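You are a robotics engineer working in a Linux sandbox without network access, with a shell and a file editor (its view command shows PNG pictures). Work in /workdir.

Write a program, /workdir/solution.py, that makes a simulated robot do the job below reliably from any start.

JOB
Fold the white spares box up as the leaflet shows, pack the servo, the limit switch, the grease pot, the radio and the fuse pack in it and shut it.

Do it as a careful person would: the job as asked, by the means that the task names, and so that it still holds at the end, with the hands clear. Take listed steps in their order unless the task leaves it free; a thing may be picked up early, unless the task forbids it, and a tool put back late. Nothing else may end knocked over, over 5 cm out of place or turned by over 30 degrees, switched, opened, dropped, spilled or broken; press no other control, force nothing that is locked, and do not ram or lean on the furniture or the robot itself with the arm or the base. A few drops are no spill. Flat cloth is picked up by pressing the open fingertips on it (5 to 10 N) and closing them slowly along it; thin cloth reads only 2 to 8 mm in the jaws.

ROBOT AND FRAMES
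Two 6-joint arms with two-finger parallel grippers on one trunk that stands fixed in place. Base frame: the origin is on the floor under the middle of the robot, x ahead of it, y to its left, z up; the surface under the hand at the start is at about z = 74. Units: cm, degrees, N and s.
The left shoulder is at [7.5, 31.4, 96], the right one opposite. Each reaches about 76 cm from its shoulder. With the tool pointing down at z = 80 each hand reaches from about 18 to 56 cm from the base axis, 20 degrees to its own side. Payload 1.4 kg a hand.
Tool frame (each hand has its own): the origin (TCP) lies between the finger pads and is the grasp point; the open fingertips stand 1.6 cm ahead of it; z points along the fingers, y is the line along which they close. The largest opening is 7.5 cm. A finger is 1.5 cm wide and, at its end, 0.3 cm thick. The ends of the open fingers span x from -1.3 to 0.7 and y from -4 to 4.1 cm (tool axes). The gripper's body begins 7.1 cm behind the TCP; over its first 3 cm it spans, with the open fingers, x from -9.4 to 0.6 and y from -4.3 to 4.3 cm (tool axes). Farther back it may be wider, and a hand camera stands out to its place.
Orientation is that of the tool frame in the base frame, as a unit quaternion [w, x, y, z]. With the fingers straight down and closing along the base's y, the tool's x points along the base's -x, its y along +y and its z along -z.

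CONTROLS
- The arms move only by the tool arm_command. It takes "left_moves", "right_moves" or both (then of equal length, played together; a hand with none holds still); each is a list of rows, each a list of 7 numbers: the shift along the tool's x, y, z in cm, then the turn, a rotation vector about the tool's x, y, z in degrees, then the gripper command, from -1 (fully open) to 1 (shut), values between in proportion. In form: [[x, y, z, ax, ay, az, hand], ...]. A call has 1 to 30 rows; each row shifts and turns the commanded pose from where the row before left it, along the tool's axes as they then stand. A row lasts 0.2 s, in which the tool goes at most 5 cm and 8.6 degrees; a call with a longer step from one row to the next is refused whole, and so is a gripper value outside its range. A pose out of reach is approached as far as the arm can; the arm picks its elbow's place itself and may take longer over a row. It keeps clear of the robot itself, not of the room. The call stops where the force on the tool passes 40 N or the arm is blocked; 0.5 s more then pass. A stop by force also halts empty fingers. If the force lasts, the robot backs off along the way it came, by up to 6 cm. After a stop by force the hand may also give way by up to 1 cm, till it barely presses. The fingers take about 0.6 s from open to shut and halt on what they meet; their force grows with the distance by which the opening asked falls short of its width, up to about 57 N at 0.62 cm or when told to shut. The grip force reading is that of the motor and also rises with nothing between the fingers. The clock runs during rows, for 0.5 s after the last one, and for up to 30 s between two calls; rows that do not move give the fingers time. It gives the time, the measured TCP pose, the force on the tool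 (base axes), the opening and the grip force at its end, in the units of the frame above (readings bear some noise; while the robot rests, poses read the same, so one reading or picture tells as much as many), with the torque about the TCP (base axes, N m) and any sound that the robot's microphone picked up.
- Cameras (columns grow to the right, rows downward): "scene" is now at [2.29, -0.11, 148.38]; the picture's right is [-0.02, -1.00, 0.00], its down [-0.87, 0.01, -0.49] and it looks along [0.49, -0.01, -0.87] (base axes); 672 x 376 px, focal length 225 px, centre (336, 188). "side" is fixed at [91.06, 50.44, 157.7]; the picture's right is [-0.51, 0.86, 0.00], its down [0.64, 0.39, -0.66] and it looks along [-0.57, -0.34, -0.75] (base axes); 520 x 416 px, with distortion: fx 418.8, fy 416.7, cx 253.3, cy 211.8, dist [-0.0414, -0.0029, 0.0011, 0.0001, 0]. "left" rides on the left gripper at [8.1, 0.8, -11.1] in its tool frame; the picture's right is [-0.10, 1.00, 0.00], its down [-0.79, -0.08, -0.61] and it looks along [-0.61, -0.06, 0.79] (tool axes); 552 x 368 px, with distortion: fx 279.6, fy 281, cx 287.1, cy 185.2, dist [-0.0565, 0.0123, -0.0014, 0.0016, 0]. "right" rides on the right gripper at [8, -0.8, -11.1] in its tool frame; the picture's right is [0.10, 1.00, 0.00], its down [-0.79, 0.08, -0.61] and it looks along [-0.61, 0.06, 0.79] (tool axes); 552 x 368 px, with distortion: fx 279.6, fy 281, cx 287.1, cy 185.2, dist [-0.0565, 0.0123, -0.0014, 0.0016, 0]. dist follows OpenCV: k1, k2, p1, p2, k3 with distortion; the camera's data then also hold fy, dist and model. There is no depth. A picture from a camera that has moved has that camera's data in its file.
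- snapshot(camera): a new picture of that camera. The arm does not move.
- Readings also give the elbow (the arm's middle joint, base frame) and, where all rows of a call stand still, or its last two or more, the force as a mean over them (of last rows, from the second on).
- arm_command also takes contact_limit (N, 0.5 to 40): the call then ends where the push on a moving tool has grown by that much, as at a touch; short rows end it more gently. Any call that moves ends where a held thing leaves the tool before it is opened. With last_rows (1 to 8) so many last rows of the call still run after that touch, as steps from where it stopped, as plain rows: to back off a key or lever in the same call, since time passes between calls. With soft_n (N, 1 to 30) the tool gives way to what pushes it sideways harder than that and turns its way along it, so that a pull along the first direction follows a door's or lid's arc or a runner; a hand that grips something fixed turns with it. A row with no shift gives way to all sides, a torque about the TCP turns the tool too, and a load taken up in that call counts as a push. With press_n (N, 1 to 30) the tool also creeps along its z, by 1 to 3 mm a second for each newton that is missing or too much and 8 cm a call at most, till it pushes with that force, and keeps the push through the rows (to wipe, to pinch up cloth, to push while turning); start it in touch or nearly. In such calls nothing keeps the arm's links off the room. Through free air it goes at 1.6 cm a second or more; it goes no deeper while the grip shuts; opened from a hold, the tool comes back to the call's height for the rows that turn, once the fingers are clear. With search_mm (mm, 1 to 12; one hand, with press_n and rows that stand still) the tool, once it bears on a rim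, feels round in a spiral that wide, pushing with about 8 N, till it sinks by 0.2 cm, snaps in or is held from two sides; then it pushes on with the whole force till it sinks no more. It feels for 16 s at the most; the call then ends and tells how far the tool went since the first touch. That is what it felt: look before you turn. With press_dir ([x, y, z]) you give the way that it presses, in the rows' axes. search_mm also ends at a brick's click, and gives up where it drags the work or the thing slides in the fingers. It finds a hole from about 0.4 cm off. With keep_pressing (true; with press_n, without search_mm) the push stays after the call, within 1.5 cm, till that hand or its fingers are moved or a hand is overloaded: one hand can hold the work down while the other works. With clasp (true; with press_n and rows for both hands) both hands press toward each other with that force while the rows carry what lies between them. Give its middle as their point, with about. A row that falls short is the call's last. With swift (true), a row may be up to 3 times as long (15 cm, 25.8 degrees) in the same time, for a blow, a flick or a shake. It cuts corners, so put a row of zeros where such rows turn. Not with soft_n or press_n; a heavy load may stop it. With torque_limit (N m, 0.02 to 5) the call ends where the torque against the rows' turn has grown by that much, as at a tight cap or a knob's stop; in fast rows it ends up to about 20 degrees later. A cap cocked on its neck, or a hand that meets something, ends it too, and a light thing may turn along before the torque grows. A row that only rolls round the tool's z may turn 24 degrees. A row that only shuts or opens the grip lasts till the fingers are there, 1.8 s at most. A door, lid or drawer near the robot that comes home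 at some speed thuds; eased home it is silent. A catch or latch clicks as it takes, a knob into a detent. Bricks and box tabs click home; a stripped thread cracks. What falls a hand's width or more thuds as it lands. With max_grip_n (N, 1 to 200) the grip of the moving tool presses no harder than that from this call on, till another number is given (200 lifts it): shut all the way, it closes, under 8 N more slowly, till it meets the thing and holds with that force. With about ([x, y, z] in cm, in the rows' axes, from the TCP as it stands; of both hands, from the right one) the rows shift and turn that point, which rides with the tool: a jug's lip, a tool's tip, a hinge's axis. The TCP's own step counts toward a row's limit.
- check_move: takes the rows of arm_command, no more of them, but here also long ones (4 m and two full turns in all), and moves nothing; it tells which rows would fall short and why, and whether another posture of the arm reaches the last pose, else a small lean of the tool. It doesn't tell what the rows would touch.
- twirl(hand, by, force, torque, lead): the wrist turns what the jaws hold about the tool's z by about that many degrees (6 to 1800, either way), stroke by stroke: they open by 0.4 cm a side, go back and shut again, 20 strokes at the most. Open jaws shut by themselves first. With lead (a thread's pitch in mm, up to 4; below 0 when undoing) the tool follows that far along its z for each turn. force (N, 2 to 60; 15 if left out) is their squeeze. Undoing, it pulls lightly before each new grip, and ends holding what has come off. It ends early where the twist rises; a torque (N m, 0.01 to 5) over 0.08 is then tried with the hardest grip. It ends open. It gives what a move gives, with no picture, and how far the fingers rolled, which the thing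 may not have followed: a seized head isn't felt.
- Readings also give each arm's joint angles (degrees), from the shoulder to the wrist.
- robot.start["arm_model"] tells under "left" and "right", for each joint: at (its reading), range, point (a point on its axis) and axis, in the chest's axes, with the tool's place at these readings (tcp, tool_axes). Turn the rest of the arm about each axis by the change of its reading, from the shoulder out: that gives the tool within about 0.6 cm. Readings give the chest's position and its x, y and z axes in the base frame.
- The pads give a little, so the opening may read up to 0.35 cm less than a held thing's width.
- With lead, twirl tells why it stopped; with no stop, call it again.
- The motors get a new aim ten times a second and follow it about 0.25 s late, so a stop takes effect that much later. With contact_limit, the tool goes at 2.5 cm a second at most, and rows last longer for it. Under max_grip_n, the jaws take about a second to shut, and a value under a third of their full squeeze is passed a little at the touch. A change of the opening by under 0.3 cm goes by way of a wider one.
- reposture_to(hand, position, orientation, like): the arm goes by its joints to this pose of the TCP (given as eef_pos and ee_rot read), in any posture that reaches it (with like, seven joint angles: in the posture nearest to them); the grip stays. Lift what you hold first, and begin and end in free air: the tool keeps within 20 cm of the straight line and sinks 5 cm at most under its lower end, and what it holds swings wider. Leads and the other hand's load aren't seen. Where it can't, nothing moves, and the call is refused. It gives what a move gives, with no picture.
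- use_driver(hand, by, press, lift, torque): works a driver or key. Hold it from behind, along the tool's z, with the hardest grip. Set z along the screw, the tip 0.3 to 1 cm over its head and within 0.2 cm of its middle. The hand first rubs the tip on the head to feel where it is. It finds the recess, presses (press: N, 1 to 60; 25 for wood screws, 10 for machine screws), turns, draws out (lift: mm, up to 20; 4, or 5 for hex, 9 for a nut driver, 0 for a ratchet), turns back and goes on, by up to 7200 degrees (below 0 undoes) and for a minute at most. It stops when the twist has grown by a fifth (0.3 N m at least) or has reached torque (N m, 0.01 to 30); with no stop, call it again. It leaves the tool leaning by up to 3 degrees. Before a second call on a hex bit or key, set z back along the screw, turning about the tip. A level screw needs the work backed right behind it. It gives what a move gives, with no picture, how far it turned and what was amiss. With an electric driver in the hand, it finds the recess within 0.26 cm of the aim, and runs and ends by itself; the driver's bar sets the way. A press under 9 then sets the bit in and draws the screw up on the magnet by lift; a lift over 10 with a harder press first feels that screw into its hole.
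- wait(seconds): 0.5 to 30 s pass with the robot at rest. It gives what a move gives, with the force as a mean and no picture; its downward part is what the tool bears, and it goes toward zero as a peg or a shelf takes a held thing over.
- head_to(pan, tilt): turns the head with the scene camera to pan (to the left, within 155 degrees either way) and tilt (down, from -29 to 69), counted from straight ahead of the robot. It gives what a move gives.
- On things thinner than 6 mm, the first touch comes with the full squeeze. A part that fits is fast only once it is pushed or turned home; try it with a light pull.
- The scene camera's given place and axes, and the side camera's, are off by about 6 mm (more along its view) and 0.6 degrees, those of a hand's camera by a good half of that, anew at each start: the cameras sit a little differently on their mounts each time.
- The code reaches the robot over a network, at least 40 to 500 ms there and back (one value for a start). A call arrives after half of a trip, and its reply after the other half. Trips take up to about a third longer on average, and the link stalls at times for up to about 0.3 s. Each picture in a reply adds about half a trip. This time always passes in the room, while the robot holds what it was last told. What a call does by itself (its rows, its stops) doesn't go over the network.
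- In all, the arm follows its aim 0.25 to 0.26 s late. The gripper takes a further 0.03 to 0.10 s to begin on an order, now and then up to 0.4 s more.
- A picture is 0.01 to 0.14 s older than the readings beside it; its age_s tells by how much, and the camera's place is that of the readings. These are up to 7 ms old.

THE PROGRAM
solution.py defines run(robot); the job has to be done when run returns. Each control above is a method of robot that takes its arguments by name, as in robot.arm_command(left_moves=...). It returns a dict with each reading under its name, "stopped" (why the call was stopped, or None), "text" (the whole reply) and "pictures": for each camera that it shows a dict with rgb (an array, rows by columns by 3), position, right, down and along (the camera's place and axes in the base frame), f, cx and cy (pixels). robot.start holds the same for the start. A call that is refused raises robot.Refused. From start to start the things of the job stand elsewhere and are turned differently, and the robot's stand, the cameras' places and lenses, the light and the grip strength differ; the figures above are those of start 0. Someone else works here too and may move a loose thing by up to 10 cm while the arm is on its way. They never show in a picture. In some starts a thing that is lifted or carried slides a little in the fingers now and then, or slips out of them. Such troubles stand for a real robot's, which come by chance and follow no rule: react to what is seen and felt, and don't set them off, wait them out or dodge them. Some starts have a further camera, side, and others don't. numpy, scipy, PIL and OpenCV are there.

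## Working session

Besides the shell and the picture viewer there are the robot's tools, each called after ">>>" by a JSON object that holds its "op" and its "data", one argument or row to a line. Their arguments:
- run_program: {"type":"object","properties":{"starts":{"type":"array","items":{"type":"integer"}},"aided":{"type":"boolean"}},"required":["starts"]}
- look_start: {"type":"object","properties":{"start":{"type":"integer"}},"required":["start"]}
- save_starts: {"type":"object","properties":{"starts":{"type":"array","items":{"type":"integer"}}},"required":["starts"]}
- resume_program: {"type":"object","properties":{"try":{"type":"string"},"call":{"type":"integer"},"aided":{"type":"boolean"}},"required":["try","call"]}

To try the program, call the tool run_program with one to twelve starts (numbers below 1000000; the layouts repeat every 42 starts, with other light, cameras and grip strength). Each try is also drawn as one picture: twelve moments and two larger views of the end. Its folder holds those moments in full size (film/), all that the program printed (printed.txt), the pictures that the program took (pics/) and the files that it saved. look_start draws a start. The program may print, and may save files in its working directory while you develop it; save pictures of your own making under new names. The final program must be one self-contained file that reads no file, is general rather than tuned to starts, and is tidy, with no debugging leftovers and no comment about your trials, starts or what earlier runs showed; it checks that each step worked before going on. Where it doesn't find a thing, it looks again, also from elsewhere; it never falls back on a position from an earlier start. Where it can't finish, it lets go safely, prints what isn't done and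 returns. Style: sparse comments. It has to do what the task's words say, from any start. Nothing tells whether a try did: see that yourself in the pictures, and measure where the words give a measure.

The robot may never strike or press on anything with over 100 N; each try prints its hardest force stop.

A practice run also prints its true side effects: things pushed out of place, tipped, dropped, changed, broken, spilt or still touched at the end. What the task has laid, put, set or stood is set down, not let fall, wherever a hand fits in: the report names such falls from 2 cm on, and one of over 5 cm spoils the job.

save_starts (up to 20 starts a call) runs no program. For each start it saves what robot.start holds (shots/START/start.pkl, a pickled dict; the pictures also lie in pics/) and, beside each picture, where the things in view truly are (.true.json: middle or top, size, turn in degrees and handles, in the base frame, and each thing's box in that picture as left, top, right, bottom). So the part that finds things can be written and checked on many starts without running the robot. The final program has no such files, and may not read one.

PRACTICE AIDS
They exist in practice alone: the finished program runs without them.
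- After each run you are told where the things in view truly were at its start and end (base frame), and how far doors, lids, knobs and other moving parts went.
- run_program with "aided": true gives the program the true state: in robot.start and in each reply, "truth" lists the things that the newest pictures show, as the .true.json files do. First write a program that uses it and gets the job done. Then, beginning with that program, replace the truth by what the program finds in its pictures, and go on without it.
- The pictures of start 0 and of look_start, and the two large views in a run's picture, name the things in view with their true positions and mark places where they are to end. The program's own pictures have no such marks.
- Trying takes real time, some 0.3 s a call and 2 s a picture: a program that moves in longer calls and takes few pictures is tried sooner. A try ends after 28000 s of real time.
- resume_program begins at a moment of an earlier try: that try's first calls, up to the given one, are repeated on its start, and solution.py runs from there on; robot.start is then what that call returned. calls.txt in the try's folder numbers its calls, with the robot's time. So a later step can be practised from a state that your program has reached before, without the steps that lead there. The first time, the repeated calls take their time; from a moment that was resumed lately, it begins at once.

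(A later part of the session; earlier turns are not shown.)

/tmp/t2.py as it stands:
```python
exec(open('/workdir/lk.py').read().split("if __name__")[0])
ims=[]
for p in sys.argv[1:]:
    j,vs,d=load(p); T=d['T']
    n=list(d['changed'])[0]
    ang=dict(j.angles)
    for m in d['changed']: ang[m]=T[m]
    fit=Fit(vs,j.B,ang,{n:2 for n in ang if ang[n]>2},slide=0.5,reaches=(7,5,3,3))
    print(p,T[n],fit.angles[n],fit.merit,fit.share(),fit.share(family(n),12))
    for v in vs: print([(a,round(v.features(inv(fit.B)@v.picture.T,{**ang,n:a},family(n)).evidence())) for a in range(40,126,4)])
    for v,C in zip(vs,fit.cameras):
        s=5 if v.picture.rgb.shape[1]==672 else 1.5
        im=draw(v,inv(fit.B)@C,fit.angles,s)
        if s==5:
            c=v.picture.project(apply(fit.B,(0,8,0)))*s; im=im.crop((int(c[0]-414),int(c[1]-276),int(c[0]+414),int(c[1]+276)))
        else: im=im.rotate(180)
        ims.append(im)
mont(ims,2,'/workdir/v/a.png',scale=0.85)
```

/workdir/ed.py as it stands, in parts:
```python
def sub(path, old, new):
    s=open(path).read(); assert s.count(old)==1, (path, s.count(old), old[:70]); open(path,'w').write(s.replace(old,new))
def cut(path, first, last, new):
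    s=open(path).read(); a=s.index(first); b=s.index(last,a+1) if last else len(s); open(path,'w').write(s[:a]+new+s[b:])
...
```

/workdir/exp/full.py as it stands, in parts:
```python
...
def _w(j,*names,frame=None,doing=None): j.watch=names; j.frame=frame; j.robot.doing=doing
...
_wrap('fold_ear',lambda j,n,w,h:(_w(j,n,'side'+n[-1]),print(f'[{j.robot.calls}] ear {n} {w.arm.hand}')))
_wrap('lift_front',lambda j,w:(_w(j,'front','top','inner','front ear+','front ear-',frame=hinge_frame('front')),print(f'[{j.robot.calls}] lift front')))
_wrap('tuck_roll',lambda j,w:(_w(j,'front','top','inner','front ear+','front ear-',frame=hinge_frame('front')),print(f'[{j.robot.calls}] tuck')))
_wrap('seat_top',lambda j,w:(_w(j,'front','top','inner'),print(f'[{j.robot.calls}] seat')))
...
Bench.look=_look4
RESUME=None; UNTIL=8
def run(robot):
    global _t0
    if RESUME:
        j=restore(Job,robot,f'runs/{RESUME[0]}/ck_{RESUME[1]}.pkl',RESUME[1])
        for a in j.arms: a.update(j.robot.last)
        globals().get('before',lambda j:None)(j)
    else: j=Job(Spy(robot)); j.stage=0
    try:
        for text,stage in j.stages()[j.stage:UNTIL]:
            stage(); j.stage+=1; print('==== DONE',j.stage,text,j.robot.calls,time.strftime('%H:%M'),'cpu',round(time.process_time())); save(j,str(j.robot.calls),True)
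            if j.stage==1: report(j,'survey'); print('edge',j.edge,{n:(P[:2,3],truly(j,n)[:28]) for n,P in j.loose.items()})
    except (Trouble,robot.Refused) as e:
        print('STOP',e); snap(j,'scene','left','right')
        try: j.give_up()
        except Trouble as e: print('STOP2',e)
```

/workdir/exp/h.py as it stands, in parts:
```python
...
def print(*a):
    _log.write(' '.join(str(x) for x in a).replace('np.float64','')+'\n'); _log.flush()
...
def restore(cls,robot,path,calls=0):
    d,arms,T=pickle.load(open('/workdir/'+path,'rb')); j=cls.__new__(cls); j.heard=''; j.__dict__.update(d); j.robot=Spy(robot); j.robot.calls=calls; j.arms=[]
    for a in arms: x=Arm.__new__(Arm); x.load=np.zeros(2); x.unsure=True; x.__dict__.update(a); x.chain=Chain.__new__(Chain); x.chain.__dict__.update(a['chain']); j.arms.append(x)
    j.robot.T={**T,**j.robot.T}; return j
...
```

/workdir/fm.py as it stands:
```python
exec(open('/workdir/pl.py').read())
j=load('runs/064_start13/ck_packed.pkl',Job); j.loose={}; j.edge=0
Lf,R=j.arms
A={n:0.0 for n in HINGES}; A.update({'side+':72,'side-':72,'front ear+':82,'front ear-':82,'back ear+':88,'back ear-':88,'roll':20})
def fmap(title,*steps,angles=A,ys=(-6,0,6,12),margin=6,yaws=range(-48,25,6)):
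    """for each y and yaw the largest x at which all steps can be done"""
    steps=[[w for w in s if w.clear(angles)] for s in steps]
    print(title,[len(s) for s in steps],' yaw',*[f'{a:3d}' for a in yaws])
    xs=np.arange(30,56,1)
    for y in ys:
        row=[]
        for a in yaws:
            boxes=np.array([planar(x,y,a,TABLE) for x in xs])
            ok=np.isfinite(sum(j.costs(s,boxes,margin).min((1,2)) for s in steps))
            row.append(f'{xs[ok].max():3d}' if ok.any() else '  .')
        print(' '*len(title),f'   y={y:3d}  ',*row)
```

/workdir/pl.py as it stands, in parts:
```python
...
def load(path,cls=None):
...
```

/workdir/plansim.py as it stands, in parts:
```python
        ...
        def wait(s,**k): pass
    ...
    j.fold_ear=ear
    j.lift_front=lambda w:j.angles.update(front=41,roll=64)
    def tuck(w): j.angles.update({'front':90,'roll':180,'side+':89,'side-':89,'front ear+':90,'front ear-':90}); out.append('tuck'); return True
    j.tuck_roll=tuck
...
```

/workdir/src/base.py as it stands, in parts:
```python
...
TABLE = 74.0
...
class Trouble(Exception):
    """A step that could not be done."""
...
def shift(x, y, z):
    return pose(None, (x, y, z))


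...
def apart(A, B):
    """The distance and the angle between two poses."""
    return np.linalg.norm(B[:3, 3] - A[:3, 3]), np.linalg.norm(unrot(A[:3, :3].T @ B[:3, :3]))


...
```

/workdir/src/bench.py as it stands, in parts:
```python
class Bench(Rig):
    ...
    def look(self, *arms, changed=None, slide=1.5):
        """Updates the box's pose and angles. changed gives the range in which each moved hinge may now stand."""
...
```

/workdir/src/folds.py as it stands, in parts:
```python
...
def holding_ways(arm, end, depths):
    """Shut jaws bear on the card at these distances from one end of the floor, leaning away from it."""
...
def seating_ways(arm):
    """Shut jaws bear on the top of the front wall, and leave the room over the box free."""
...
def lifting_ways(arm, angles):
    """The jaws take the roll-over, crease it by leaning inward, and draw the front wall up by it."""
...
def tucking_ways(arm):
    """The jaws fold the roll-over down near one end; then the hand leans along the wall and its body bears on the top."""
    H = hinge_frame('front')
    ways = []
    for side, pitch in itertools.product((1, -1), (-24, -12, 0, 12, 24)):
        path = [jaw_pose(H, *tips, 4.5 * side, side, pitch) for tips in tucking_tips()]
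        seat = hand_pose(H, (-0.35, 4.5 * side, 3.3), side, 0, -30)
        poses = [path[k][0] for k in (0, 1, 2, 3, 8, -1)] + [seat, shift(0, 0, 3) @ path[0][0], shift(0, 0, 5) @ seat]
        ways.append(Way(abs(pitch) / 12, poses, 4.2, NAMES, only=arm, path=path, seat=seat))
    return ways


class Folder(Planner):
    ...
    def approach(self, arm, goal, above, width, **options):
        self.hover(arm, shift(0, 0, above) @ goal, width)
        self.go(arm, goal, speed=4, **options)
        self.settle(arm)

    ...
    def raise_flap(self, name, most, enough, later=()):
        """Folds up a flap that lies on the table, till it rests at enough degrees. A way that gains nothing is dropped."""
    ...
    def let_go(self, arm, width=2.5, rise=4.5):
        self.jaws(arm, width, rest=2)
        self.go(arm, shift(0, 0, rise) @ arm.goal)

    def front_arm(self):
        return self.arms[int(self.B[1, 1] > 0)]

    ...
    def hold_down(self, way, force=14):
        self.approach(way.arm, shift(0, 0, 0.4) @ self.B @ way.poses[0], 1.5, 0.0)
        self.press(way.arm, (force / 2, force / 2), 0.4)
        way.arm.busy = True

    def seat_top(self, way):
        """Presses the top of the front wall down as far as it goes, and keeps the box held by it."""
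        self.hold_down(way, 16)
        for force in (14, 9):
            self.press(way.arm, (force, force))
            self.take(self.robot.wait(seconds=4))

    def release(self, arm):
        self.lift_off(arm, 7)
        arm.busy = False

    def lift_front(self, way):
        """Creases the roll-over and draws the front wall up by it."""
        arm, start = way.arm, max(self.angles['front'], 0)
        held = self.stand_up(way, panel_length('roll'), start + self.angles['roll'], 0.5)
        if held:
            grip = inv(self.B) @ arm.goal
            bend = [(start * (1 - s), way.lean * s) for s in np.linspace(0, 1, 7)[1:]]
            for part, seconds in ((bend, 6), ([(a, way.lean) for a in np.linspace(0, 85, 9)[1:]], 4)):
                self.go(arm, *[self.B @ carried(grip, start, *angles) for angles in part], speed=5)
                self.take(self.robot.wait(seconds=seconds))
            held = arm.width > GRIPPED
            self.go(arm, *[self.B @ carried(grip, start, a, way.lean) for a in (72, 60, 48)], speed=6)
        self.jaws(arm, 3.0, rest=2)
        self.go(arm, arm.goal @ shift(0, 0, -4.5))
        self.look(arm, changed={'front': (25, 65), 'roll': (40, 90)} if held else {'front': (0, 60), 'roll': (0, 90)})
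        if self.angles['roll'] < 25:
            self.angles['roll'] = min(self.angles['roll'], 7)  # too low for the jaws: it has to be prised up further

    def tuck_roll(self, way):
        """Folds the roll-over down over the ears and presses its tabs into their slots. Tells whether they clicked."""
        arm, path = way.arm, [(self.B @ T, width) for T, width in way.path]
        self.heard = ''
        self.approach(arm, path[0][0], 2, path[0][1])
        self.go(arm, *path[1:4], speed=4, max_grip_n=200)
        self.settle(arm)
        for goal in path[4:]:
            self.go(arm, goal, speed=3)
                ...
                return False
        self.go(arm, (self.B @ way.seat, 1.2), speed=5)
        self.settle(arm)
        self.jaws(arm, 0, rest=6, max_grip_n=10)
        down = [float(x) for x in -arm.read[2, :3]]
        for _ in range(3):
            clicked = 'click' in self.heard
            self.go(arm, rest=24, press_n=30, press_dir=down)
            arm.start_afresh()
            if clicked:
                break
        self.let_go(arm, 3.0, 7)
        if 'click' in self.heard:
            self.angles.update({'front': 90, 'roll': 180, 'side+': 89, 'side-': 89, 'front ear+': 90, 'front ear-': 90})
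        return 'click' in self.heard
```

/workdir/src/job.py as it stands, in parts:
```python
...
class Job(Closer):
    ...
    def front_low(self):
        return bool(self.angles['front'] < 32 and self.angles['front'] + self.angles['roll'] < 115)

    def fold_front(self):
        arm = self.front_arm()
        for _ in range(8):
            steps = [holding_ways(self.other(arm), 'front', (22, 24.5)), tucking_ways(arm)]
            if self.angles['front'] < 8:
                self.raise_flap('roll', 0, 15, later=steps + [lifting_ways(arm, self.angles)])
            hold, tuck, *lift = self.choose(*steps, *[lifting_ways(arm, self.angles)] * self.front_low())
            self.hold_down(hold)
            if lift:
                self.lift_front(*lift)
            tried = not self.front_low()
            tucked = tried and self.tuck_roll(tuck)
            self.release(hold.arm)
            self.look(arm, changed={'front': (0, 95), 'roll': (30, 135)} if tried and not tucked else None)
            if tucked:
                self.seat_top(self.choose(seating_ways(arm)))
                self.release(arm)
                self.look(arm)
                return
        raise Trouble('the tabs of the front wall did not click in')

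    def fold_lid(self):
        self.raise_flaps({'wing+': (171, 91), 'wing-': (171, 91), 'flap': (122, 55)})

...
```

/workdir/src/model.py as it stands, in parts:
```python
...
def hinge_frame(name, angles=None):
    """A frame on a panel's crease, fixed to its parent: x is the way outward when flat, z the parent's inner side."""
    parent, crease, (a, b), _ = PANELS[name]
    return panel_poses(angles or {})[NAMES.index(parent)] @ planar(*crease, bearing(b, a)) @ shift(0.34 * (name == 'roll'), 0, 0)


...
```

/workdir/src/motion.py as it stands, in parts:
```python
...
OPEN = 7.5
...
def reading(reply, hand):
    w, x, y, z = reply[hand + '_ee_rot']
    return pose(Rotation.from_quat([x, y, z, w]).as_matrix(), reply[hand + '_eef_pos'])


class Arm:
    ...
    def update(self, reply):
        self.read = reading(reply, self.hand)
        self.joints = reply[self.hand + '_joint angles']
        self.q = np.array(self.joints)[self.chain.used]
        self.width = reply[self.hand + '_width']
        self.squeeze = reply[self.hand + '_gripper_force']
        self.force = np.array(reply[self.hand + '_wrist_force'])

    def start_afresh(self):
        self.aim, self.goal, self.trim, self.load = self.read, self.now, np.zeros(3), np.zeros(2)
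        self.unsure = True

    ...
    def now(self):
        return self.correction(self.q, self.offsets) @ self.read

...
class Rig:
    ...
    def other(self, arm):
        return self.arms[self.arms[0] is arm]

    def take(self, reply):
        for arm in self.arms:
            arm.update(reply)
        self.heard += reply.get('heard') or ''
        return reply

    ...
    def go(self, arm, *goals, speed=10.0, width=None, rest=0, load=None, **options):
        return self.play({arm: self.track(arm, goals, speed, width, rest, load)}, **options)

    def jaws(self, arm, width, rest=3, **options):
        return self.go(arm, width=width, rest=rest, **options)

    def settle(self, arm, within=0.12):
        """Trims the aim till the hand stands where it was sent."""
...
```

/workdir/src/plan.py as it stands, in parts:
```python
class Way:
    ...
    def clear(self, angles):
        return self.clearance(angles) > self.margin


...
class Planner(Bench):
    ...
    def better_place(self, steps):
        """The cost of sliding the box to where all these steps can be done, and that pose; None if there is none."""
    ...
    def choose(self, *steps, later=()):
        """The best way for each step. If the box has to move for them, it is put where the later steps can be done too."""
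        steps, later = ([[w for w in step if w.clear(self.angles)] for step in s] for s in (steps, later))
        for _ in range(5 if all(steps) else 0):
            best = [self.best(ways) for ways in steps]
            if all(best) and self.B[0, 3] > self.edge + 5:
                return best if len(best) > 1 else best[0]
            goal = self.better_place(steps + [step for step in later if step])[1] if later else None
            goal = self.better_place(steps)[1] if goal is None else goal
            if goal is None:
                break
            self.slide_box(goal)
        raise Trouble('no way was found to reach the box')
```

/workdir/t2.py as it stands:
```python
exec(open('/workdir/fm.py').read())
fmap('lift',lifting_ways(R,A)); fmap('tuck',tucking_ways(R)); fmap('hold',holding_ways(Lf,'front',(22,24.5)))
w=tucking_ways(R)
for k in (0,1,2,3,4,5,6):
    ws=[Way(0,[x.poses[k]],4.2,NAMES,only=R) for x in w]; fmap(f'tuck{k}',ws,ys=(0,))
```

```bash
cd /workdir; sed -n 58,112p src/lid.py; cat sm; cat b2; OMP_NUM_THREADS=1 python3 t2.py 2>&1 | head -50
```

```text
def closing_ways(arm, angles):
    """One fingertip follows the lid over and slides toward its hinge; the other one opens out to stand behind the back wall."""
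    start, H = angles['back'] + angles['lid'] - 2, hinge_frame('back')
    slopes = np.r_[np.linspace(start, 158, int((158 - start) / 6) + 2), 164, 170, 178]
    ways = []
    for first in (40, 27, 15):
        leans = np.interp(slopes, (80, 125), (first, 33))
        lids, tips = fingertip_path(angles, slopes, leans, np.interp(slopes, (50, 90, 118, 158), (2.2, 4.5, 12, 11.3)))
        others = tips + np.interp(slopes, (90, 118), (0.01, 6.9))[:, None] * np.c_[cos(leans), -sin(leans)]
        others[slopes >= 158] = 0.3, 3.7
        for y, side, pitch in itertools.product((-3, 0, 3), (1, -1), (-12, 0, 12, 24)):
            poses, widths = zip(*[jaw_pose(H, a, b, y, side, pitch) for a, b in zip(tips, others)])
            ways += pushing_way(abs(y) / 2 + abs(pitch) / 12 + (40 - first) / 20, arm, poses, widths, slopes, lids)
    return ways


def guiding_ways(arm, angles):
    """Shut jaws stand against the outside of the front wall, then bend the flap in over it, then bear on the lid."""
    H = hinge_frame('front')
    flaps = [panel_poses({'back': 90, 'lid': slope - 90, 'flap': flap})[NAMES.index('flap')]
             for slope, flap in ((158, min(angles['flap'], 85)), (159, 112), (170, 110))]
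    face = [apply(inv(H) @ T, (0, 33.65, -0.25))[[0, 2]] for T in flaps]
    tips = [(2.4, 8), (2.4, 3.8), (0.4, 3.8), (3.2, face[0][1] + 0.6), *face, (0.6, 7), (0, 10), (-2.6, 9), (-2.6, 5.2)]
    ways = []
    for y, side, pitch, lean in itertools.product((-2, 0, 2), (1, -1), (-12, 0, 12, 24), (42, 34)):
        poses = [hand_pose(H, (x, y, z), side, -lean, pitch) for x, z in tips]
        ways.append(Way(abs(y) / 2 + abs(pitch) / 12 + (42 - lean) / 6, poses, 0.0, NAMES, only=arm))
    return ways


class Closer(Packer):
    def slope(self):
        return self.angles['back'] + self.angles['lid']

    def hoist(self, way):
        """Raises the lid by a wing, so that it comes to rest off the table."""
        arm = way.arm
        self.approach(arm, self.B @ way.poses[0], 3, 3.0)
        self.jaws(arm, 0, rest=4, max_grip_n=200)
        arc = [self.B @ lid_pose(a, 0) @ way.grip for a in np.linspace(0, way.most, 9)]
        self.go(arm, *arc[1:], speed=6)
        self.take(self.robot.wait(seconds=6))
        self.go(arm, *arc[:2:-1], speed=6)
        self.jaws(arm, 2.5, rest=2)
        self.go(arm, arm.goal @ shift(0, 0, -4))
        self.angles['back'] = 20

    def push(self, way, last):
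        """Goes behind the lid and pushes it to this slope. Tells whether it gave way."""
        arm, poses = way.arm, self.B @ way.poses
        self.travel({arm: poses[0]}, self.height(), way.widths[0])
        self.go(arm, poses[1], speed=8)
        self.settle(arm, 0.2)
        goals = [(T, width) for T, width, slope in zip(poses[2:], way.widths, way.slopes) if slope <= last]
        for k in range(0, len(goals), 2):
#!/usr/bin/env python3
"""compact view of logs: ./sm 072 [starts...]"""
import sys,glob,re
pre=sys.argv[1]; ds=sorted(glob.glob(f'/workdir/runs/{pre}*'),key=lambda d:int(d.split('start')[1]))
if len(sys.argv)>2: ds=[d for d in ds if d.split('start')[1] in sys.argv[2:]]
AB=lambda n:n.replace('front ear','fe').replace('back ear','be').replace('side','s').replace('wing','w')
for d in ds:
    out=[]; lastw=None
    for l in open(d+'/log.txt'):
        l=l.rstrip()
        m=re.match(r'\[(\d+)\] sweep (\S+) (\w)\w+ at (\S+) side (\S+) pitch (\S+)',l)
        if m:
            if lastw!=m[2]: out.append(f'[{m[1]}]{AB(m[2])}:')
            lastw=m[2]; out.append(f'{m[3]}{m[6] if m[6]!="0" else ""}'); continue
        m=re.match(r'\[(\d+) \d+r\] look (?:left|right)? ?(.*?) ?B=\((.*?)\)(.*) share (\S+)',l)
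        if m:
            ang=dict(re.findall(r'((?:front|back) ear[+-]|[a-z]+[+-]?)=(\S+)',m[4]))
            s=','.join(ang.get(n,'0') for n in m[2].split(',') if n)
            s=re.sub(r'(-?\d+)/(-?\d+)(\??)',lambda k:k[0] if abs(int(k[1])-int(k[2]))>5 and not k[3] else k[1],s)
            if float(m[5])<0.7: s+=f'(sh{m[5]})'
            if s: out.append('→'+s)
            continue
        m=re.match(r'\[(\d+)\] slide to \((.*)\)',l)
        if m: out.append(f'>({m[2]})'); continue
        m=re.match(r'\[(\d+)\] (.*)',l)
        if m:
            t=m[2]
            if t.startswith('close'):
                k=re.search(r'merit (\S+)',t); out.append('m'+k[1]); continue
            lastw=None; out.append(f'[{m[1]}]'+AB(t).replace(' left','L').replace(' right','R').replace('ear ','')); continue
        if l.startswith('===='): out.append('|'+l.split()[2]+'|'); continue
        m=re.match(r'\s+!! (\d+) (.*)',l)
        if m:
            t=m[2]; k='lost' if 'held thing' in t else 'FORCE' if 'force on' in t else 'reach' if 'out of reach' in t else t[:70]
            if k!='lost': out.append(f'!{m[1]}{k}')
            continue
        m=re.match(r'\s+♪ (\d+) (.*)',l)
        if m: out.append('♪'+re.sub(r"heard: |[\[\]']",'',m[2])[:24]); continue
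        if l.startswith(('STOP','   MOVED','REFUSED','NOTE')): out.append(l.strip()[:110])
    p=open(d+'/printed.txt').read().strip().split('\n')
    if any('Traceback' in x for x in p): out.append('CRASH '+p[-1][:80])
    print(d.split('/')[-1][4:]+':',' '.join(out).replace(' →','→'))
#!/bin/bash
cd /workdir; ./b src/{base,model,track,scene,motion,calib,bench,parts,plan,folds}.py src/items.py src/lid.py $(ls src/job.py 2>/dev/null) exp/h.py "$@"
lift [32]  yaw -48 -42 -36 -30 -24 -18 -12  -6   0   6  12  18  24
        y= -6     .   .   .  43  48  51  53  54  55  55  55  55  55
        y=  0     .   .   .   .   .  41  46  49  50  52  54  55  55
        y=  6     .   .   .   .   .   .   .  37  43  45  47  49  51
        y= 12     .   .   .   .   .   .   .   .   .   .  37  40  42
tuck [10]  yaw -48 -42 -36 -30 -24 -18 -12  -6   0   6  12  18  24
        y= -6    55  52  49  47  45  43  41  39  37  35  34  33  31
        y=  0    55  55  51  46  44  42  39  37  35  33  31  30   .
        y=  6    53  55  55  50  42  40  37  35  33  30   .   .   .
        y= 12    48  48  50  52  47  37  34  32   .   .   .   .   .
hold [36]  yaw -48 -42 -36 -30 -24 -18 -12  -6   0   6  12  18  24
        y= -6    44  47  50  53  55  55  55  55  55  55  55  55  55
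        y=  0    45  48  51  54  55  55  55  55  55  55  55  55  55
        y=  6    46  48  51  54  55  55  55  55  55  55  55  55  55
        y= 12    45  48  50  53  55  55  55  55  55  55  55  55  55
tuck0 [10]  yaw -48 -42 -36 -30 -24 -18 -12  -6   0   6  12  18  24
         y=  0    55  55  55  55  55  55  55  55  55  55  55  55  55
tuck1 [10]  yaw -48 -42 -36 -30 -24 -18 -12  -6   0   6  12  18  24
         y=  0    55  55  55  55  55  55  55  55  55  55  55  55  55
tuck2 [10]  yaw -48 -42 -36 -30 -24 -18 -12  -6   0   6  12  18  24
         y=  0    55  55  55  55  55  55  55  55  55  55  55  55  55
tuck3 [10]  yaw -48 -42 -36 -30 -24 -18 -12  -6   0   6  12  18  24
         y=  0    55  55  55  55  55  55  55  55  55  55  55  55  55
tuck4 [10]  yaw -48 -42 -36 -30 -24 -18 -12  -6   0   6  12  18  24
         y=  0    55  55  55  55  55  55  55  55  55  55  55  55  55
tuck5 [10]  yaw -48 -42 -36 -30 -24 -18 -12  -6   0   6  12  18  24
         y=  0    55  55  55  55  55  55  55  55  55  55  55  55  55
tuck6 [10]  yaw -48 -42 -36 -30 -24 -18 -12  -6   0   6  12  18  24
         y=  0    55  55  55  48  46  44  42  40  38  36  35  33  32
```

```bash
cd /workdir; cat ed.py; cat pl.py; python3 - <<'E'
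from ed import *
cut(J,"    def fold_front(self):","    def fold_lid(self):",'''    def fold_front(self):
        arm = self.front_arm()
        for _ in range(12):
            holds, lifts, tucks = holding_ways(self.other(arm), 'front', (22, 24.5)), lifting_ways(arm, self.angles), tucking_ways(arm)
            if self.angles['front'] < 8 and self.angles['roll'] < 15:
                self.raise_flap('roll', 0, 15, later=[holds, lifts, tucks])
            elif self.angles['front'] < 32 and self.angles['front'] + self.angles['roll'] < 115:
                self.lift_front(*self.choose(lifts, holds, later=[tucks]))
            elif self.tuck_roll(*self.choose(tucks, holds)):
                self.seat_top(self.choose(seating_ways(arm)))
                self.release(arm)
                self.look(arm)
                return
        raise Trouble('the tabs of the front wall did not click in')

    def fold_lid(self):''')
E
grep -n "def fold_lid" -A2 src/job.py | head; sed -n '/def front_low/,/def pack_parts/p' src/job.py
```

```text
def sub(path, old, new):
    s=open(path).read(); assert s.count(old)==1, (path, s.count(old), old[:70]); open(path,'w').write(s.replace(old,new))
def cut(path, first, last, new):
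    s=open(path).read(); a=s.index(first); b=s.index(last,a+1) if last else len(s); open(path,'w').write(s[:a]+new+s[b:])
F,J,M,I,L,P,BE,T,H=['src/%s.py'%n for n in 'folds job motion items lid plan bench track'.split()]+['exp/full.py']
import sys,os
os.chdir('/tmp')
for f in 'base model track scene motion calib bench parts plan folds items lid job'.split():
    if os.path.exists(f'/workdir/src/{f}.py'): exec(compile(open(f'/workdir/src/{f}.py').read(),f,'exec'))
import pickle,time
np.set_printoptions(precision=2, suppress=True, linewidth=200)
def load(path,cls=None):
    cls=cls or Folder
    d,arms,T=pickle.load(open('/workdir/'+path,'rb')); j=cls.__new__(cls); j.__dict__.update(d); j.arms=[]
    for a in arms: x=Arm.__new__(Arm); x.load=np.zeros(2); x.unsure=True; x.__dict__.update(a); x.chain=Chain.__new__(Chain); x.chain.__dict__.update(a['chain']); j.arms.append(x)
    j.T=T
    def slide(goal): print('slide',j.B[:2,3],yaw_of(j.B),'->',goal[:2,3],yaw_of(goal)); j.B=goal
    j.slide_box=slide
    return j
63:    def fold_lid(self):    def fold_lid(self):
64-        self.raise_flaps({'wing+': (171, 91), 'wing-': (171, 91), 'flap': (122, 55)})
65-
    def front_low(self):
        return bool(self.angles['front'] < 32 and self.angles['front'] + self.angles['roll'] < 115)

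    def fold_front(self):
        arm = self.front_arm()
        for _ in range(12):
            holds, lifts, tucks = holding_ways(self.other(arm), 'front', (22, 24.5)), lifting_ways(arm, self.angles), tucking_ways(arm)
            if self.angles['front'] < 8 and self.angles['roll'] < 15:
                self.raise_flap('roll', 0, 15, later=[holds, lifts, tucks])
            elif self.angles['front'] < 32 and self.angles['front'] + self.angles['roll'] < 115:
                self.lift_front(*self.choose(lifts, holds, later=[tucks]))
            elif self.tuck_roll(*self.choose(tucks, holds)):
                self.seat_top(self.choose(seating_ways(arm)))
                self.release(arm)
                self.look(arm)
                return
        raise Trouble('the tabs of the front wall did not click in')

    def fold_lid(self):    def fold_lid(self):
        self.raise_flaps({'wing+': (171, 91), 'wing-': (171, 91), 'flap': (122, 55)})

    def pack_parts(self):
```

```bash
cd /workdir; python3 - <<'E'
from ed import *
sub(J,"    def fold_lid(self):    def fold_lid(self):","    def fold_lid(self):")
cut(J,"    def front_low(self):","    def fold_front(self):","")
cut(J,"    def fold_front(self):","    def fold_lid(self):",'''    def fold_front(self):
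        arm = self.front_arm()
        holds, tucks = holding_ways(self.other(arm), 'front', (22, 24.5)), tucking_ways(arm)
        for _ in range(12):
            front, roll, lifts = self.angles['front'], self.angles['roll'], lifting_ways(arm, self.angles)
            if front < 8 and roll < 15:
                self.raise_flap('roll', 0, 15, later=[holds, lifts, tucks])
            elif front + roll < 115 and (front < 30 or roll < 46):
                self.lift_front(*self.choose(lifts, holds, later=[tucks]))
            elif self.tuck_roll(*self.choose(tucks, holds)):
                self.seat_top(self.choose(seating_ways(arm)))
                self.release(arm)
                self.look(arm)
                return
        raise Trouble('the tabs of the front wall did not click in')

''')
sub(F,'''    def lift_front(self, way):
        """Creases the roll-over and draws the front wall up by it."""
        arm, start = way.arm, max(self.angles['front'], 0)
''','''    def lift_front(self, way, hold):
        """Creases the roll-over and draws the front wall up by it."""
        arm, start = way.arm, max(self.angles['front'], 0)
        self.hold_down(hold)
''')
sub(F,'''        self.go(arm, arm.goal @ shift(0, 0, -4.5))
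        self.look(arm, changed={'front': (25, 65)''','''        self.go(arm, arm.goal @ shift(0, 0, -4.5))
        self.release(hold.arm)
        self.look(arm, changed={'front': (25, 65)''')
cut(F,"    def tuck_roll(self, way):",None,'''    def roll_over(self, way):
        """Folds the roll-over down over the ears. Tells whether it went in without a jam."""
        arm, path = way.arm, [(self.B @ T, width) for T, width in way.path]
        self.approach(arm, path[0][0], 2, path[0][1])
        self.go(arm, *path[1:4], speed=4, max_grip_n=200)
        self.settle(arm)
        for goal in path[4:]:
            self.go(arm, goal, speed=3)
            for _ in range(3):
                if max(arm.force[2], arm.squeeze) < 19:
                    break
                self.take(self.robot.wait(seconds=3))
            if arm.force[2] > 15 and (arm.now - goal[0])[2, 3] > 1.1:
                return False
        return True

    def click_in(self, way):
        """Holds the roll-over in with the jaws, and presses on its top with the hand's body."""
        arm = way.arm
        self.go(arm, (self.B @ way.seat, 1.2), speed=5)
        self.settle(arm)
        self.jaws(arm, 0, rest=6, max_grip_n=10)
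        down = [float(x) for x in -arm.read[2, :3]]
        for _ in range(3):
            clicked = 'click' in self.heard
            self.go(arm, rest=24, press_n=30, press_dir=down)
            arm.start_afresh()
            if clicked:
                break

    def tuck_roll(self, way, hold):
        """Folds the roll-over down and presses its tabs into their slots. Tells whether they clicked."""
        self.hold_down(hold)
        self.heard = ''
        if self.roll_over(way):
            self.click_in(way)
        self.let_go(way.arm, max(way.arm.width, 3.0), 7)
        self.release(hold.arm)
        clicked = 'click' in self.heard
        if clicked:
            self.angles.update({'front': 90, 'roll': 180, 'side+': 89, 'side-': 89, 'front ear+': 90, 'front ear-': 90})
        self.look(way.arm, changed=None if clicked else {'front': (0, 95), 'roll': (30, 135)})
        return clicked
''')
sub(P,'''            goal = self.better_place(steps + [step for step in later if step])[1] if later else None
            goal = self.better_place(steps)[1] if goal is None else goal
            if goal is None:
''','''            goals = (self.better_place(steps + later[:n])[1] for n in range(len(later), -1, -1))
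            goal = next((B for B in goals if B is not None), None)
            if goal is None:
''')
sub(P,'''        steps, later = ([[w for w in step if w.clear(self.angles)] for step in s] for s in (steps, later))
''','''        steps, later = ([[w for w in step if w.clear(self.angles)] for step in s] for s in (steps, later))
        later = [step for step in later if step]
''')
sub(J,'''            arm.start_afresh()
            self.jaws(arm, min(arm.width + 2, OPEN), max_grip_n=200)
''','''            arm.start_afresh()
            if arm.squeeze > 10 and arm.width > 1.4:
                self.go(arm, shift(0, 0, TABLE + 1.5 - arm.now[2, 3]) @ arm.goal, speed=2.5, contact_limit=12)
            self.jaws(arm, min(arm.width + 2, OPEN), max_grip_n=200)
''')
sub('plansim.py',"j.lift_front=lambda w:j.angles.update(front=41,roll=64)","j.lift_front=lambda w,h:(j.angles.update(front=41,roll=64),out.append('lift'))")
sub('plansim.py',"def tuck(w):","def tuck(w,h):")
sub('exp/full.py',"lambda j,w:(_w(j,'front','top','inner','front ear+','front ear-',frame=hinge_frame('front')),print(f'[{j.robot.calls}] lift front'))","lambda j,w,h:(_w(j,'front','top','inner','front ear+','front ear-',frame=hinge_frame('front')),print(f'[{j.robot.calls}] lift front'))")
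sub('exp/full.py',"lambda j,w:(_w(j,'front','top','inner','front ear+','front ear-',frame=hinge_frame('front')),print(f'[{j.robot.calls}] tuck'))","lambda j,w,h:(_w(j,'front','top','inner','front ear+','front ear-',frame=hinge_frame('front')),print(f'[{j.robot.calls}] tuck'))")
E
export OMP_NUM_THREADS=1; (python3 plansim.py 4 11 13 2 & python3 plansim.py 34 6 33 0; wait); ./sm 072 | cut -c1-900
```

```text
34 B(49,-8,11) e38 s-r >(47,1,11) s+l be-r fe-r >(45,1,17) be+l >(45,-2,5) fe+r rlr lift TROUBLE no way was found to reach the box 12s
4 B(46,12,-12) e32 s-l >(44,12,-18) s+l be-l be+l >(50,9,12) fe-r >(42,9,-18) fe+r rll >(42,9,12) lift TROUBLE no way was found to reach the box 19s
6 B(48,-5,1) e32 s-r >(46,-5,-5) s+r be-l fe-r fe+r >(42,1,7) be+l rlr lift TROUBLE no way was found to reach the box 11s
11 B(51,6,16) e38 s+l >(49,6,16) s-l be-r fe-r >(49,6,22) be+l TROUBLE no way was found to reach the box 14s
33 B(50,19,-179) e32 s+l >(46,19,-167) s-l be+l fe-l fe+l >(42,22,-179) be-l rll lift TROUBLE no way was found to reach the box 10s
13 B(42,2,18) e22 s+l s-l be+l be-r fe-r >(40,2,12) fe+r rlr lift TROUBLE no way was found to reach the box 5s
0 B(38,10,18) e22 s+l s-l be+l fe-r >(40,10,12) be-l >(36,7,6) fe+r rlr lift TROUBLE no way was found to reach the box 12s
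2 B(51,4,2) e32 s-l >(47,1,-10) s+r be-l >(45,-2,-10) fe+r >(45,-2,-4) fe-r >(41,1,-16) be+l rlr lift TROUBLE no way was found to reach the box 53s
start0: |1| [45]s+: l→5 l→21 l !94FORCE→46 l→78 [117]s-: l→18 l→18 l→44 l→76 |2| [195]be+L→85 [215]fe-R→82 [236]fe+R→80 >(38.0,12.8,9) [268]be-L→91 |3| [289]roll: l12→10/0 l12→12/2 l12→9/3 l12→9 l12→19 >(31.8,16.4,-15) [393]lift front→39,41 [406]tuck→86,169(sh0.60) [474]seat→(sh0.62) |4| [495]w+: l !508FORCE→6/13(sh0.62) l→34(sh0.64) l→111(sh0.62) [551]w-: l→10(sh0.64) l→28(sh0.63) l→75(sh0.56) l→96(sh0.53) [634]flap: l→25(sh0.54) l→57(sh0.56) |5| [671]grasp servoR (12, np.True_) m1.42 [674]grasp servoR (12, np.True_) m1.30→(sh0.49)→(sh0.57) m0.52 [699]grasp limit switchR (12, False) m1.27→(sh0.45)→(sh0.46)→(sh0.47)→(sh0.50)→(sh0.50) m0.75 [747]grasp grease potR (0, np.True_) m1.67 MOVED 756 limit switch [35.3, 2.8, 81.1] [34.0, 5.6, 75.2]→(sh0.45)→(sh0.43)→(sh0.46)→(sh0.47)→(sh0.56) m0.91 [800]grasp radioL (0, np.True_) m1.00 [803]grasp radioL (0, np.True_) m1.47 STOP the box was not ma
start1: |1| [45]s+: r12→13 r12→22 r12→28 r12→37 l→67 l→76 [153]s-: r→6 r→22 r12→37 r24 !220FORCE→38 r24→75 r24→76 |2| [266]be-L→91 [284]be+L→90 [305]fe+R→83 >(43.1,0.2,4) [336]fe-R→82 |3| [356]roll: r12→2 r12→8/15 r24→28 >(39.2,1.8,-16) [448]lift front→34/46,51/34 [461]tuck→52,65 CRASH TypeError: can't multiply sequence by non-int of type 'numpy.bool'
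start2: |1| [45]s-: l-12→8 l-12→21 >(42.8,-5.5,1) r-12→35 r-12→67 l24→74 r-12→70 l24→77 [198]s+: r→4 r→11 r→11 r-12→17 r-12→23 r-12→31 r→63 r→72 STOP the side+ did not fold up !345reach !347reach !350reach !353reach !356reach CRASH <run_path>.Trouble: a hand did not get where it was sent
start3: |1| [45]s+: r→5 r !76FORCE→14 r12→39 r12 !115FORCE→74 r→79 [137]s-: r→8 r→21 r12→36 r24→75 r12→76 |2| [236]be-L→91 [255]fe+R→79 >(43.6,-4.2,-3) [284]fe-R→83 >(40.0,-1.4,2) [314]be+L→85 |3| [333]roll: r12→5 r12→9 r24→18 >(38.7,-3.7,-9) [415]lift front→40/46,47/38 [429]tuck→52,93 CRASH TypeError: can't multiply sequence by non-int of type 'numpy.bool'
start4: |1| [45]s-: l→5 l→20 r24 !95FORCE→42 r24→70 >(43.9,11.1,-18) r24→78 [156]s+: r24→0 r24→0 r24→0 r24→0 r24→11 r24→22 l→32 l !291FORCE→34 STOP the side+ did not fold up !300reach !302reach !305reach !308reach !311reach CRASH <run_path>.Trouble: a hand did not get where it was sent
start5: |1| [45]s+: r !58FORCE→6 r→24 r→55 r→77 [117]s-: r→9 r→37 r→75 r→78 |2| [191]be-L→91 [211]fe+R→81 >(34.1,-6.3,-11) [242]be+L→-5 [265]be+L→90/-1 >(36.8,-5.9,-6) [296]fe-R→83 |3| [317]roll: r12 MOVED 319 servo [29.0, -30.0, 75.0] [25.9, -30.4, 75.0]→3 r12→6 r12→14 r12→23 [412]lift front→39/45,42/33 [427]tuck !464FORCE !465FORCE !466FORCE !468FORCE !469FORCE MOVED 479 box [38.0, -5.9, 74.1] [40.1, -3.8, 74.1]→72,179 [486]seat MOVED 488 box [40.1, -3.4, 74.2] [41.1, -0.4, 74.2] MOVED 506 box [41.9, 0.9, 74.2] [42.8, 1.2, 77.1] MOVED 509 box [42.6, 1.0, 77.1] [42.3, -0.1, 74.1]→(sh0.63) |4| [510]w-: l→13 l-12→33 >(40.0,-8.7,-6)→(sh0.69) l→76 l-12→94 [597]w+: l→-3 l→3 l→26 l !654FORCE→26 l→39 l→81 l→99 [720]flap: l→15 l→37 l→71 |5| [770]grasp servoR (0, np.True_) m1.17 [774]grasp servoR (-15, np.True_) m0.95 m1.22 [794]grasp limit switchR (0, False) m0.76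 MOVED 801 servo [36.7, -15.0, 
start7: |1| [45]s+: l12→18 l12→42 l12→77 [101]s-: l→14 l24→32 l24→72 l12→76 |2| [182]be+L→89 [202]be-R→91 [222]fe-R→83 >(42.7,-0.0,11) [254]fe+R→83 |3| [275]roll: r12→5 r12→10 r12→21 >(40.3,-0.3,-17) [363]lift front→36/47,48/33 [376]tuck !441reach→93,31(sh0.64) CRASH TypeError: can't multiply sequence by non-int of type 'numpy.bool'
start8: |1| [45]s+: r→5 r→22 r→42 r→75 [115]s-: l→7 l→18 l12→40 l12→74 l12→74 l12→75 |2| [229]be+L→87 [250]be-R→91 [271]fe-R→82 [290]fe+R→80 |3| [312]roll: r12→4 r12→12 r12→24 >(36.5,1.0,-10) [399]lift front→46,33 [413]tuck→57,102 CRASH TypeError: can't multiply sequence by non-int of type 'numpy.bool'
start10: |1| [45]s+: l→-0 l→17 l→44 l→71 l→76 [138]s-: l→8 l→13 l12→30 l12→59 l→73 l12→75 l12→76 |2| [271]be+L→88 [293]be-R→92 [310]fe-R→82 [330]fe+R→82 |3| [352]roll: r12→8 r24→23 >(34.9,4.1,-3) [415]lift front MOVED 416 limit switch [36.7, -19.7, 74.9] [31.5, -20.0, 74.9]→35/43,46/35 [428]tuck→52,81 CRASH TypeError: can't multiply sequence by non-int of type 'numpy.bool'
start13: |1| [45]s+: l→8 l→39 l→76 [100]s-: l→17 l12→45 l12→76 |2| [156]be+L→84 [176]be-R→90 [195]fe-R→82 [216]fe+R→-4 [237]fe+R→-2 [255]fe+R→0 [276]fe+R→0 [297]fe+R→0 [319]fe+R→0 [340]fe+R→0 STOP the ears did not fold in
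start33: |1| [45]s+: l→7 l→14 l-12→26 >(44.7,18.5,180) l→41 l→69 l-12→76 [165]s-: l→0 l→15 l→34 l !222FORCE→35 l→69 l !259FORCE→79 |2| [262]be+L→91 [282]fe-L→81 [302]fe+L→82 >(42.8,20.9,178) [335]be-L→85 |3| [354]roll: l12→4 l12→19 >(41.9,19.6,-161) [420]lift front→42,40/34 [433]tuck→56,106(sh0.69) CRASH TypeError: can't multiply sequence by non-int of type 'numpy.bool'
start39: |1| [45]s+: r24→4 r24→22 r24→29 r24→58 r24→76 [136]s-: l→11 r24→34 r24→76 |2| [196]be-L→91 [216]fe+R→82 >(42.1,6.5,-13) [249]be+L→-5 [273]be+L→-4 [294]be+L→-4 [315]be+L→-4 [338]be+L→-5 [359]be+L→-4 [381]be+L→-4 [403]be+L→3 STOP the ears did not fold in !431reach !434reach !437reach !440reach CRASH <run_path>.Trouble: a hand did not get where it was sent
```

```bash
cd /workdir; python3 - <<'E'
from ed import *
sub(F,"NAMES, only=arm, path=path, seat=seat))","NAMES, only=arm, fixed=[0, 1], path=path, seat=seat))")
E
export OMP_NUM_THREADS=1; (python3 plansim.py 4 11 13 2 & python3 plansim.py 34 6 33 0; wait)
```

```text
34 B(49,-8,11) e38 s-r >(47,1,11) s+l be-r fe-r >(45,1,17) be+l >(45,-2,5) fe+r rlr lift TROUBLE no way was found to reach the box 17s
4 B(46,12,-12) e32 s-l >(44,12,-18) s+l be-l be+l >(50,9,12) fe-r >(42,9,-18) fe+r rll >(42,9,12) lift >(40,6,-18) tuck w+l w-l fpl hoist >(42,3,0) raise 33s
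6 B(48,-5,1) e32 s-r >(46,-5,-5) s+r be-l fe-r fe+r >(42,1,7) be+l rlr lift >(42,-2,-17) tuck w-l >(42,-2,1) w+l fpl hoist raise 17s
11 B(51,6,16) e38 s+l >(49,6,16) s-l be-r fe-r >(49,6,22) be+l TROUBLE no way was found to reach the box 16s
33 B(50,19,-179) e32 s+l >(46,19,-167) s-l be+l fe-l fe+l >(42,22,-179) be-l rll lift >(40,22,-173) tuck w+r w-r fpr >(40,13,-179) hoist raise 26s
13 B(42,2,18) e22 s+l s-l be+l be-r fe-r >(40,2,12) fe+r rlr lift >(36,-2,0) tuck w+l w-l fpl hoist raise 16s
0 B(38,10,18) e22 s+l s-l be+l fe-r >(40,10,12) be-l >(36,7,6) fe+r rlr lift >(34,4,-6) tuck w+l w-l fpl hoist raise 20s
2 B(51,4,2) e32 s-l >(47,1,-10) s+r be-l >(45,-2,-10) fe+r >(45,-2,-4) fe-r >(41,1,-16) be+l rlr lift tuck w+l w-l >(43,-8,2) fpl hoist raise 46s
```

```bash
cd /workdir; python3 - <<'E'
from ed import *
sub(H,'''    if RESUME:
        j=restore(Job,robot,f'runs/{RESUME[0]}/ck_{RESUME[1]}.pkl',RESUME[1])
''','''    if RESUME:
        def far(r): return sum(apart(a['read'],reading(robot.start,a['hand']))[0] for a in pickle.load(open(f'/workdir/runs/{r[0]}/ck_{r[1]}.pkl','rb'))[1])
        r=min(RESUME,key=far); print('resume',r,far(r),time.strftime('%H:%M:%S'))
        j=restore(Job,robot,f'runs/{r[0]}/ck_{r[1]}.pkl',r[1])
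''')
sub(H,"RESUME=None; UNTIL=8","RESUME=[('072_start8',399),('072_start7',363),('072_start3',415)]; UNTIL=4")
E
for s in 8 7 3; do ls runs/072_start$s/ck_* | sed 's/.*ck_//' | sort -n | tail -6 | tr '\n' ' '; echo; done; ./b2 exp/full.py; ls runs | tail -14; grep -n "" runs/072_start8/calls.txt | sed -n '396,402p' | cut -c1-150
```

```text
338.pkl 362.pkl 380.pkl 391.pkl 413.pkl 468.pkl 
298.pkl 323.pkl 341.pkl 353.pkl 376.pkl 448.pkl 
356.pkl 379.pkl 395.pkl 407.pkl 429.pkl 506.pkl 
070_start13
071_start13
072_start0
072_start1
072_start10
072_start13
072_start2
072_start3
072_start33
072_start39
072_start4
072_start5
072_start7
072_start8
396:396 747.3 s arm_command
397:397 748.5 s arm_command
398:398 750.0 s arm_command
399:399 750.9 s arm_command
400:400 755.2 s arm_command
401:401 756.8 s arm_command
402:402 757.7 s arm_command
```

```bash
cd /workdir; python3 - <<'E'
from ed import *
sub(H,"RESUME=[('072_start8',399),('072_start7',363),('072_start3',415)]","RESUME=[('072_start8',391),('072_start7',353),('072_start3',407)]")
E
./b2 exp/full.py
```

```text
(no output)
```

>>> {"op": "resume_program", "data": {
  "try": "072_start7",
  "call": 353,
  "aided": true
}}

```text
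start 7: the program ran to its end; ended at 1168 s after 241 calls; force stops 0; side effects: none; picture: runs/073_start7/film.png
truly, at the start (base frame, cm): white spares box middle [46.0, 3.2, 74.1], turned 23.0 degrees; servo middle [42.2, -24.1, 75.0], turned 16.0 degrees; white spares box inside top [45.9, 3.4, 74.3], turned 23.0 degrees; limit switch middle [49.8, -24.2, 74.9], turned -43.0 degrees; grease pot middle [63.5, -23.5, 75.2], turned -46.0 degrees; radio middle [39.2, 47.9, 75.0], turned 8.0 degrees; fuse pack middle [61.1, 45.5, 75.1], turned -174.0 degrees; white spares box left side middle [35.7, -1.1, 74.1], turned to 0.0 degrees (shut 90.0, open 0.0); white spares box left front ear middle [40.3, -11.9, 74.1], turned to -0.0 degrees (shut 90.0, open 0.0); white spares box left back ear middle [31.3, 9.6, 74.1], turned to 0.0 degrees (shut 90.0, open 0.0); white spares box front wall middle [50.5, -7.5, 74.1], turned to -0.0 degrees (shut 90.0, open 0.0); white spares box wall top middle [51.6, -10.1, 74.1], turned to -0.0 degrees (shut 90.0, open 0.0); white spares box inner wall middle [52.6, -12.6, 74.1], turned to 0.0 degrees (shut 90.0, open 0.0); white spares box back wall middle [41.5, 13.9, 74.1], turned to -0.0 degrees (shut 90.0, open 0.0); white spares box lid flap middle [33.1, 34.0, 74.1], turned to 0.0 degrees (shut 90.0, open 0.0); white spares box right side middle [56.3, 7.5, 74.1], turned to 0.0 degrees (shut 90.0, open 0.0)
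truly, at the end (base frame, cm): white spares box middle [39.1, 1.6, 74.2], turned -12.0 degrees; servo middle [42.2, -24.1, 75.0], turned 16.0 degrees; white spares box inside top [39.1, 1.8, 74.3], turned -12.0 degrees; limit switch middle [49.8, -24.2, 74.9], turned -43.0 degrees; grease pot middle [63.5, -23.5, 75.2], turned -46.0 degrees; radio middle [39.2, 47.9, 75.0], turned 8.0 degrees; fuse pack middle [61.1, 45.5, 75.1], turned -174.0 degrees; white spares box wall top middle [37.3, -7.1, 79.1], turned to 81.0 degrees (shut 90.0, open 0.0); white spares box inner wall middle [37.4, -6.7, 76.7], turned to 98.0 degrees (shut 90.0, open 0.0); white spares box front wall middle [37.3, -7.4, 76.6], turned to 89.5 degrees (shut 90.0, open 0.0); white spares box right front ear middle [43.0, -8.2, 76.7], turned to 89.6 degrees (shut 90.0, open 0.0); white spares box left front ear middle [31.7, -5.9, 76.7], turned to 89.6 degrees (shut 90.0, open 0.0); white spares box right side middle [47.6, -0.1, 76.6], turned to 88.9 degrees (shut 90.0, open 0.0); white spares box left side middle [30.6, 3.3, 76.6], turned to 88.9 degrees (shut 90.0, open 0.0); white spares box right back ear middle [46.7, 9.2, 76.7], turned to 87.6 degrees (shut 90.0, open 0.0); white spares box left back ear middle [35.1, 11.7, 76.7], turned to 85.2 degrees (shut 90.0, open 0.0)
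truly, parts that move: white spares box left side turns from 90 (shut) to 0 (open) degrees: 0 at the start, 0 to 132 on the way, 88.9 at the end; white spares box left front ear turns from 90 (shut) to 0 (open) degrees: -0 at the start, -0.1 to 141.7 on the way, 89.6 at the end; white spares box left back ear turns from 90 (shut) to 0 (open) degrees: 0 at the start, -0.2 to 157.5 on the way, 85.2 at the end; white spares box front wall turns from 90 (shut) to 0 (open) degrees: -0 at the start, -0.9 to 93.5 on the way, 89.5 at the end; white spares box wall top turns from 90 (shut) to 0 (open) degrees: -0 at the start, -1.2 to 82.4 on the way, 81 at the end; white spares box inner wall turns from 90 (shut) to 0 (open) degrees: 0 at the start, -0.4 to 126.6 on the way, 98 at the end; white spares box back wall turns from 90 (shut) to 0 (open) degrees: -0 at the start, -1.6 to 4.1 on the way, -0 at the end; white spares box lid flap turns from 90 (shut) to 0 (open) degrees: 0 at the start, 0 to 0.2 on the way, 0.2 at the end
```

```bash
cd /workdir; ./sm 073; cat runs/073*/log.txt | cut -c1-260
```

```text
start7: [353]lift front→37,63 [377]tuck→56,103 [436]tuck→56,100 [488]tuck→52,112 [536]tuck ♪click, click [578]seat |4|
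resume ('072_start7', 353) 0.24364189970204647 17:34:57
[353] lift front
[377 979r] look right front,roll B=(40.8,-0.5,-15.7) true(40.7,-0.2,-16) front=37/38 roll=63/62 side+=76/77? front ear+=83/82? back ear+=87/88 side-=75/71 front ear-=82/82 back ear-=90/85 share 0.73
[377] tuck
   !! 411 stopped in row 1 (right hand): the held thing left the tool; the commanded pose is now the measured one []
   !! 412 stopped in row 1 (right hand): the held thing left the tool; the commanded pose is now the measured one []
   !! 414 stopped in row 1 (right hand): the held thing left the tool; the commanded pose is now the measured one []
[436 1242r] look right front,roll B=(40.3,-0.0,-14.8) true(39.9,0.2,-14) front=56/56? roll=103/109? side+=79/76? front ear+=83/82? back ear+=87/88? side-=78/87? front ear-=82/82? back ear-=89/85? share 0.85
[436] tuck
   !! 459 stopped in row 1 (right hand): the held thing left the tool; the commanded pose is now the measured one []
   !! 462 stopped in row 1 (right hand): the held thing left the tool; the commanded pose is now the measured one []
   !! 464 stopped in row 2 (right hand): the held thing left the tool; the commanded pose is now the measured one []
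   !! 465 stopped in row 1 (right hand): the held thing left the tool; the commanded pose is now the measured one []
   !! 467 stopped in row 2 (right hand): the held thing left the tool; the commanded pose is now the measured one []
   !! 469 stopped in row 2 (right hand): the held thing left the tool; the commanded pose is now the measured one []
[488 1422r] look right front,roll B=(40.0,0.8,-13.4) true(39.7,0.9,-13) front=56/55? roll=100/108? side+=81/81? front ear+=83/82? back ear+=87/88? side-=79/88? front ear-=82/82? back ear-=88/85? share 0.87
[488] tuck
   !! 511 stopped in row 1 (right hand): the held thing left the tool; the commanded pose is now the measured one []
   !! 513 stopped in row 1 (right hand): the held thing left the tool; the commanded pose is now the measured one []
   !! 515 stopped in row 2 (right hand): the held thing left the tool; the commanded pose is now the measured one []
   !! 516 stopped in row 1 (right hand): the held thing left the tool; the commanded pose is now the measured one []
[536 1588r] look right front,roll B=(39.4,1.2,-11.4) true(39.1,1.4,-11) front=52/54? roll=112/109? side+=81/81? front ear+=83/83? back ear+=86/88? side-=79/88? front ear-=82/83? back ear-=87/85? share 0.87
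[536] tuck
   !! 557 stopped in row 1 (right hand): the held thing left the tool; the commanded pose is now the measured one []
   !! 559 stopped in row 1 (right hand): the held thing left the tool; the commanded pose is now the measured one []
   !! 562 stopped in row 2 (right hand): the held thing left the tool; the commanded pose is now the measured one []
   ♪ 572 ['heard: click, click']
[578 1719r] look right  B=(39.3,1.5,-11.9) true(39.1,1.6,-12) front=90/90 roll=180/179 side+=89/80? front ear+=90/90 back ear+=86/88 side-=88/88? front ear-=90/90 back ear-=87/85 share 0.87
[578] seat
[594 1759r] look right  B=(39.5,1.4,-11.9) true(39.1,1.6,-12) front=90/90 roll=180/179 side+=89/89 front ear+=90/90 back ear+=87/88 side-=88/89 front ear-=90/90 back ear-=87/85 share 0.93
==== DONE 4 fold up the front wall and tuck it in 594 17:49 cpu 24
```

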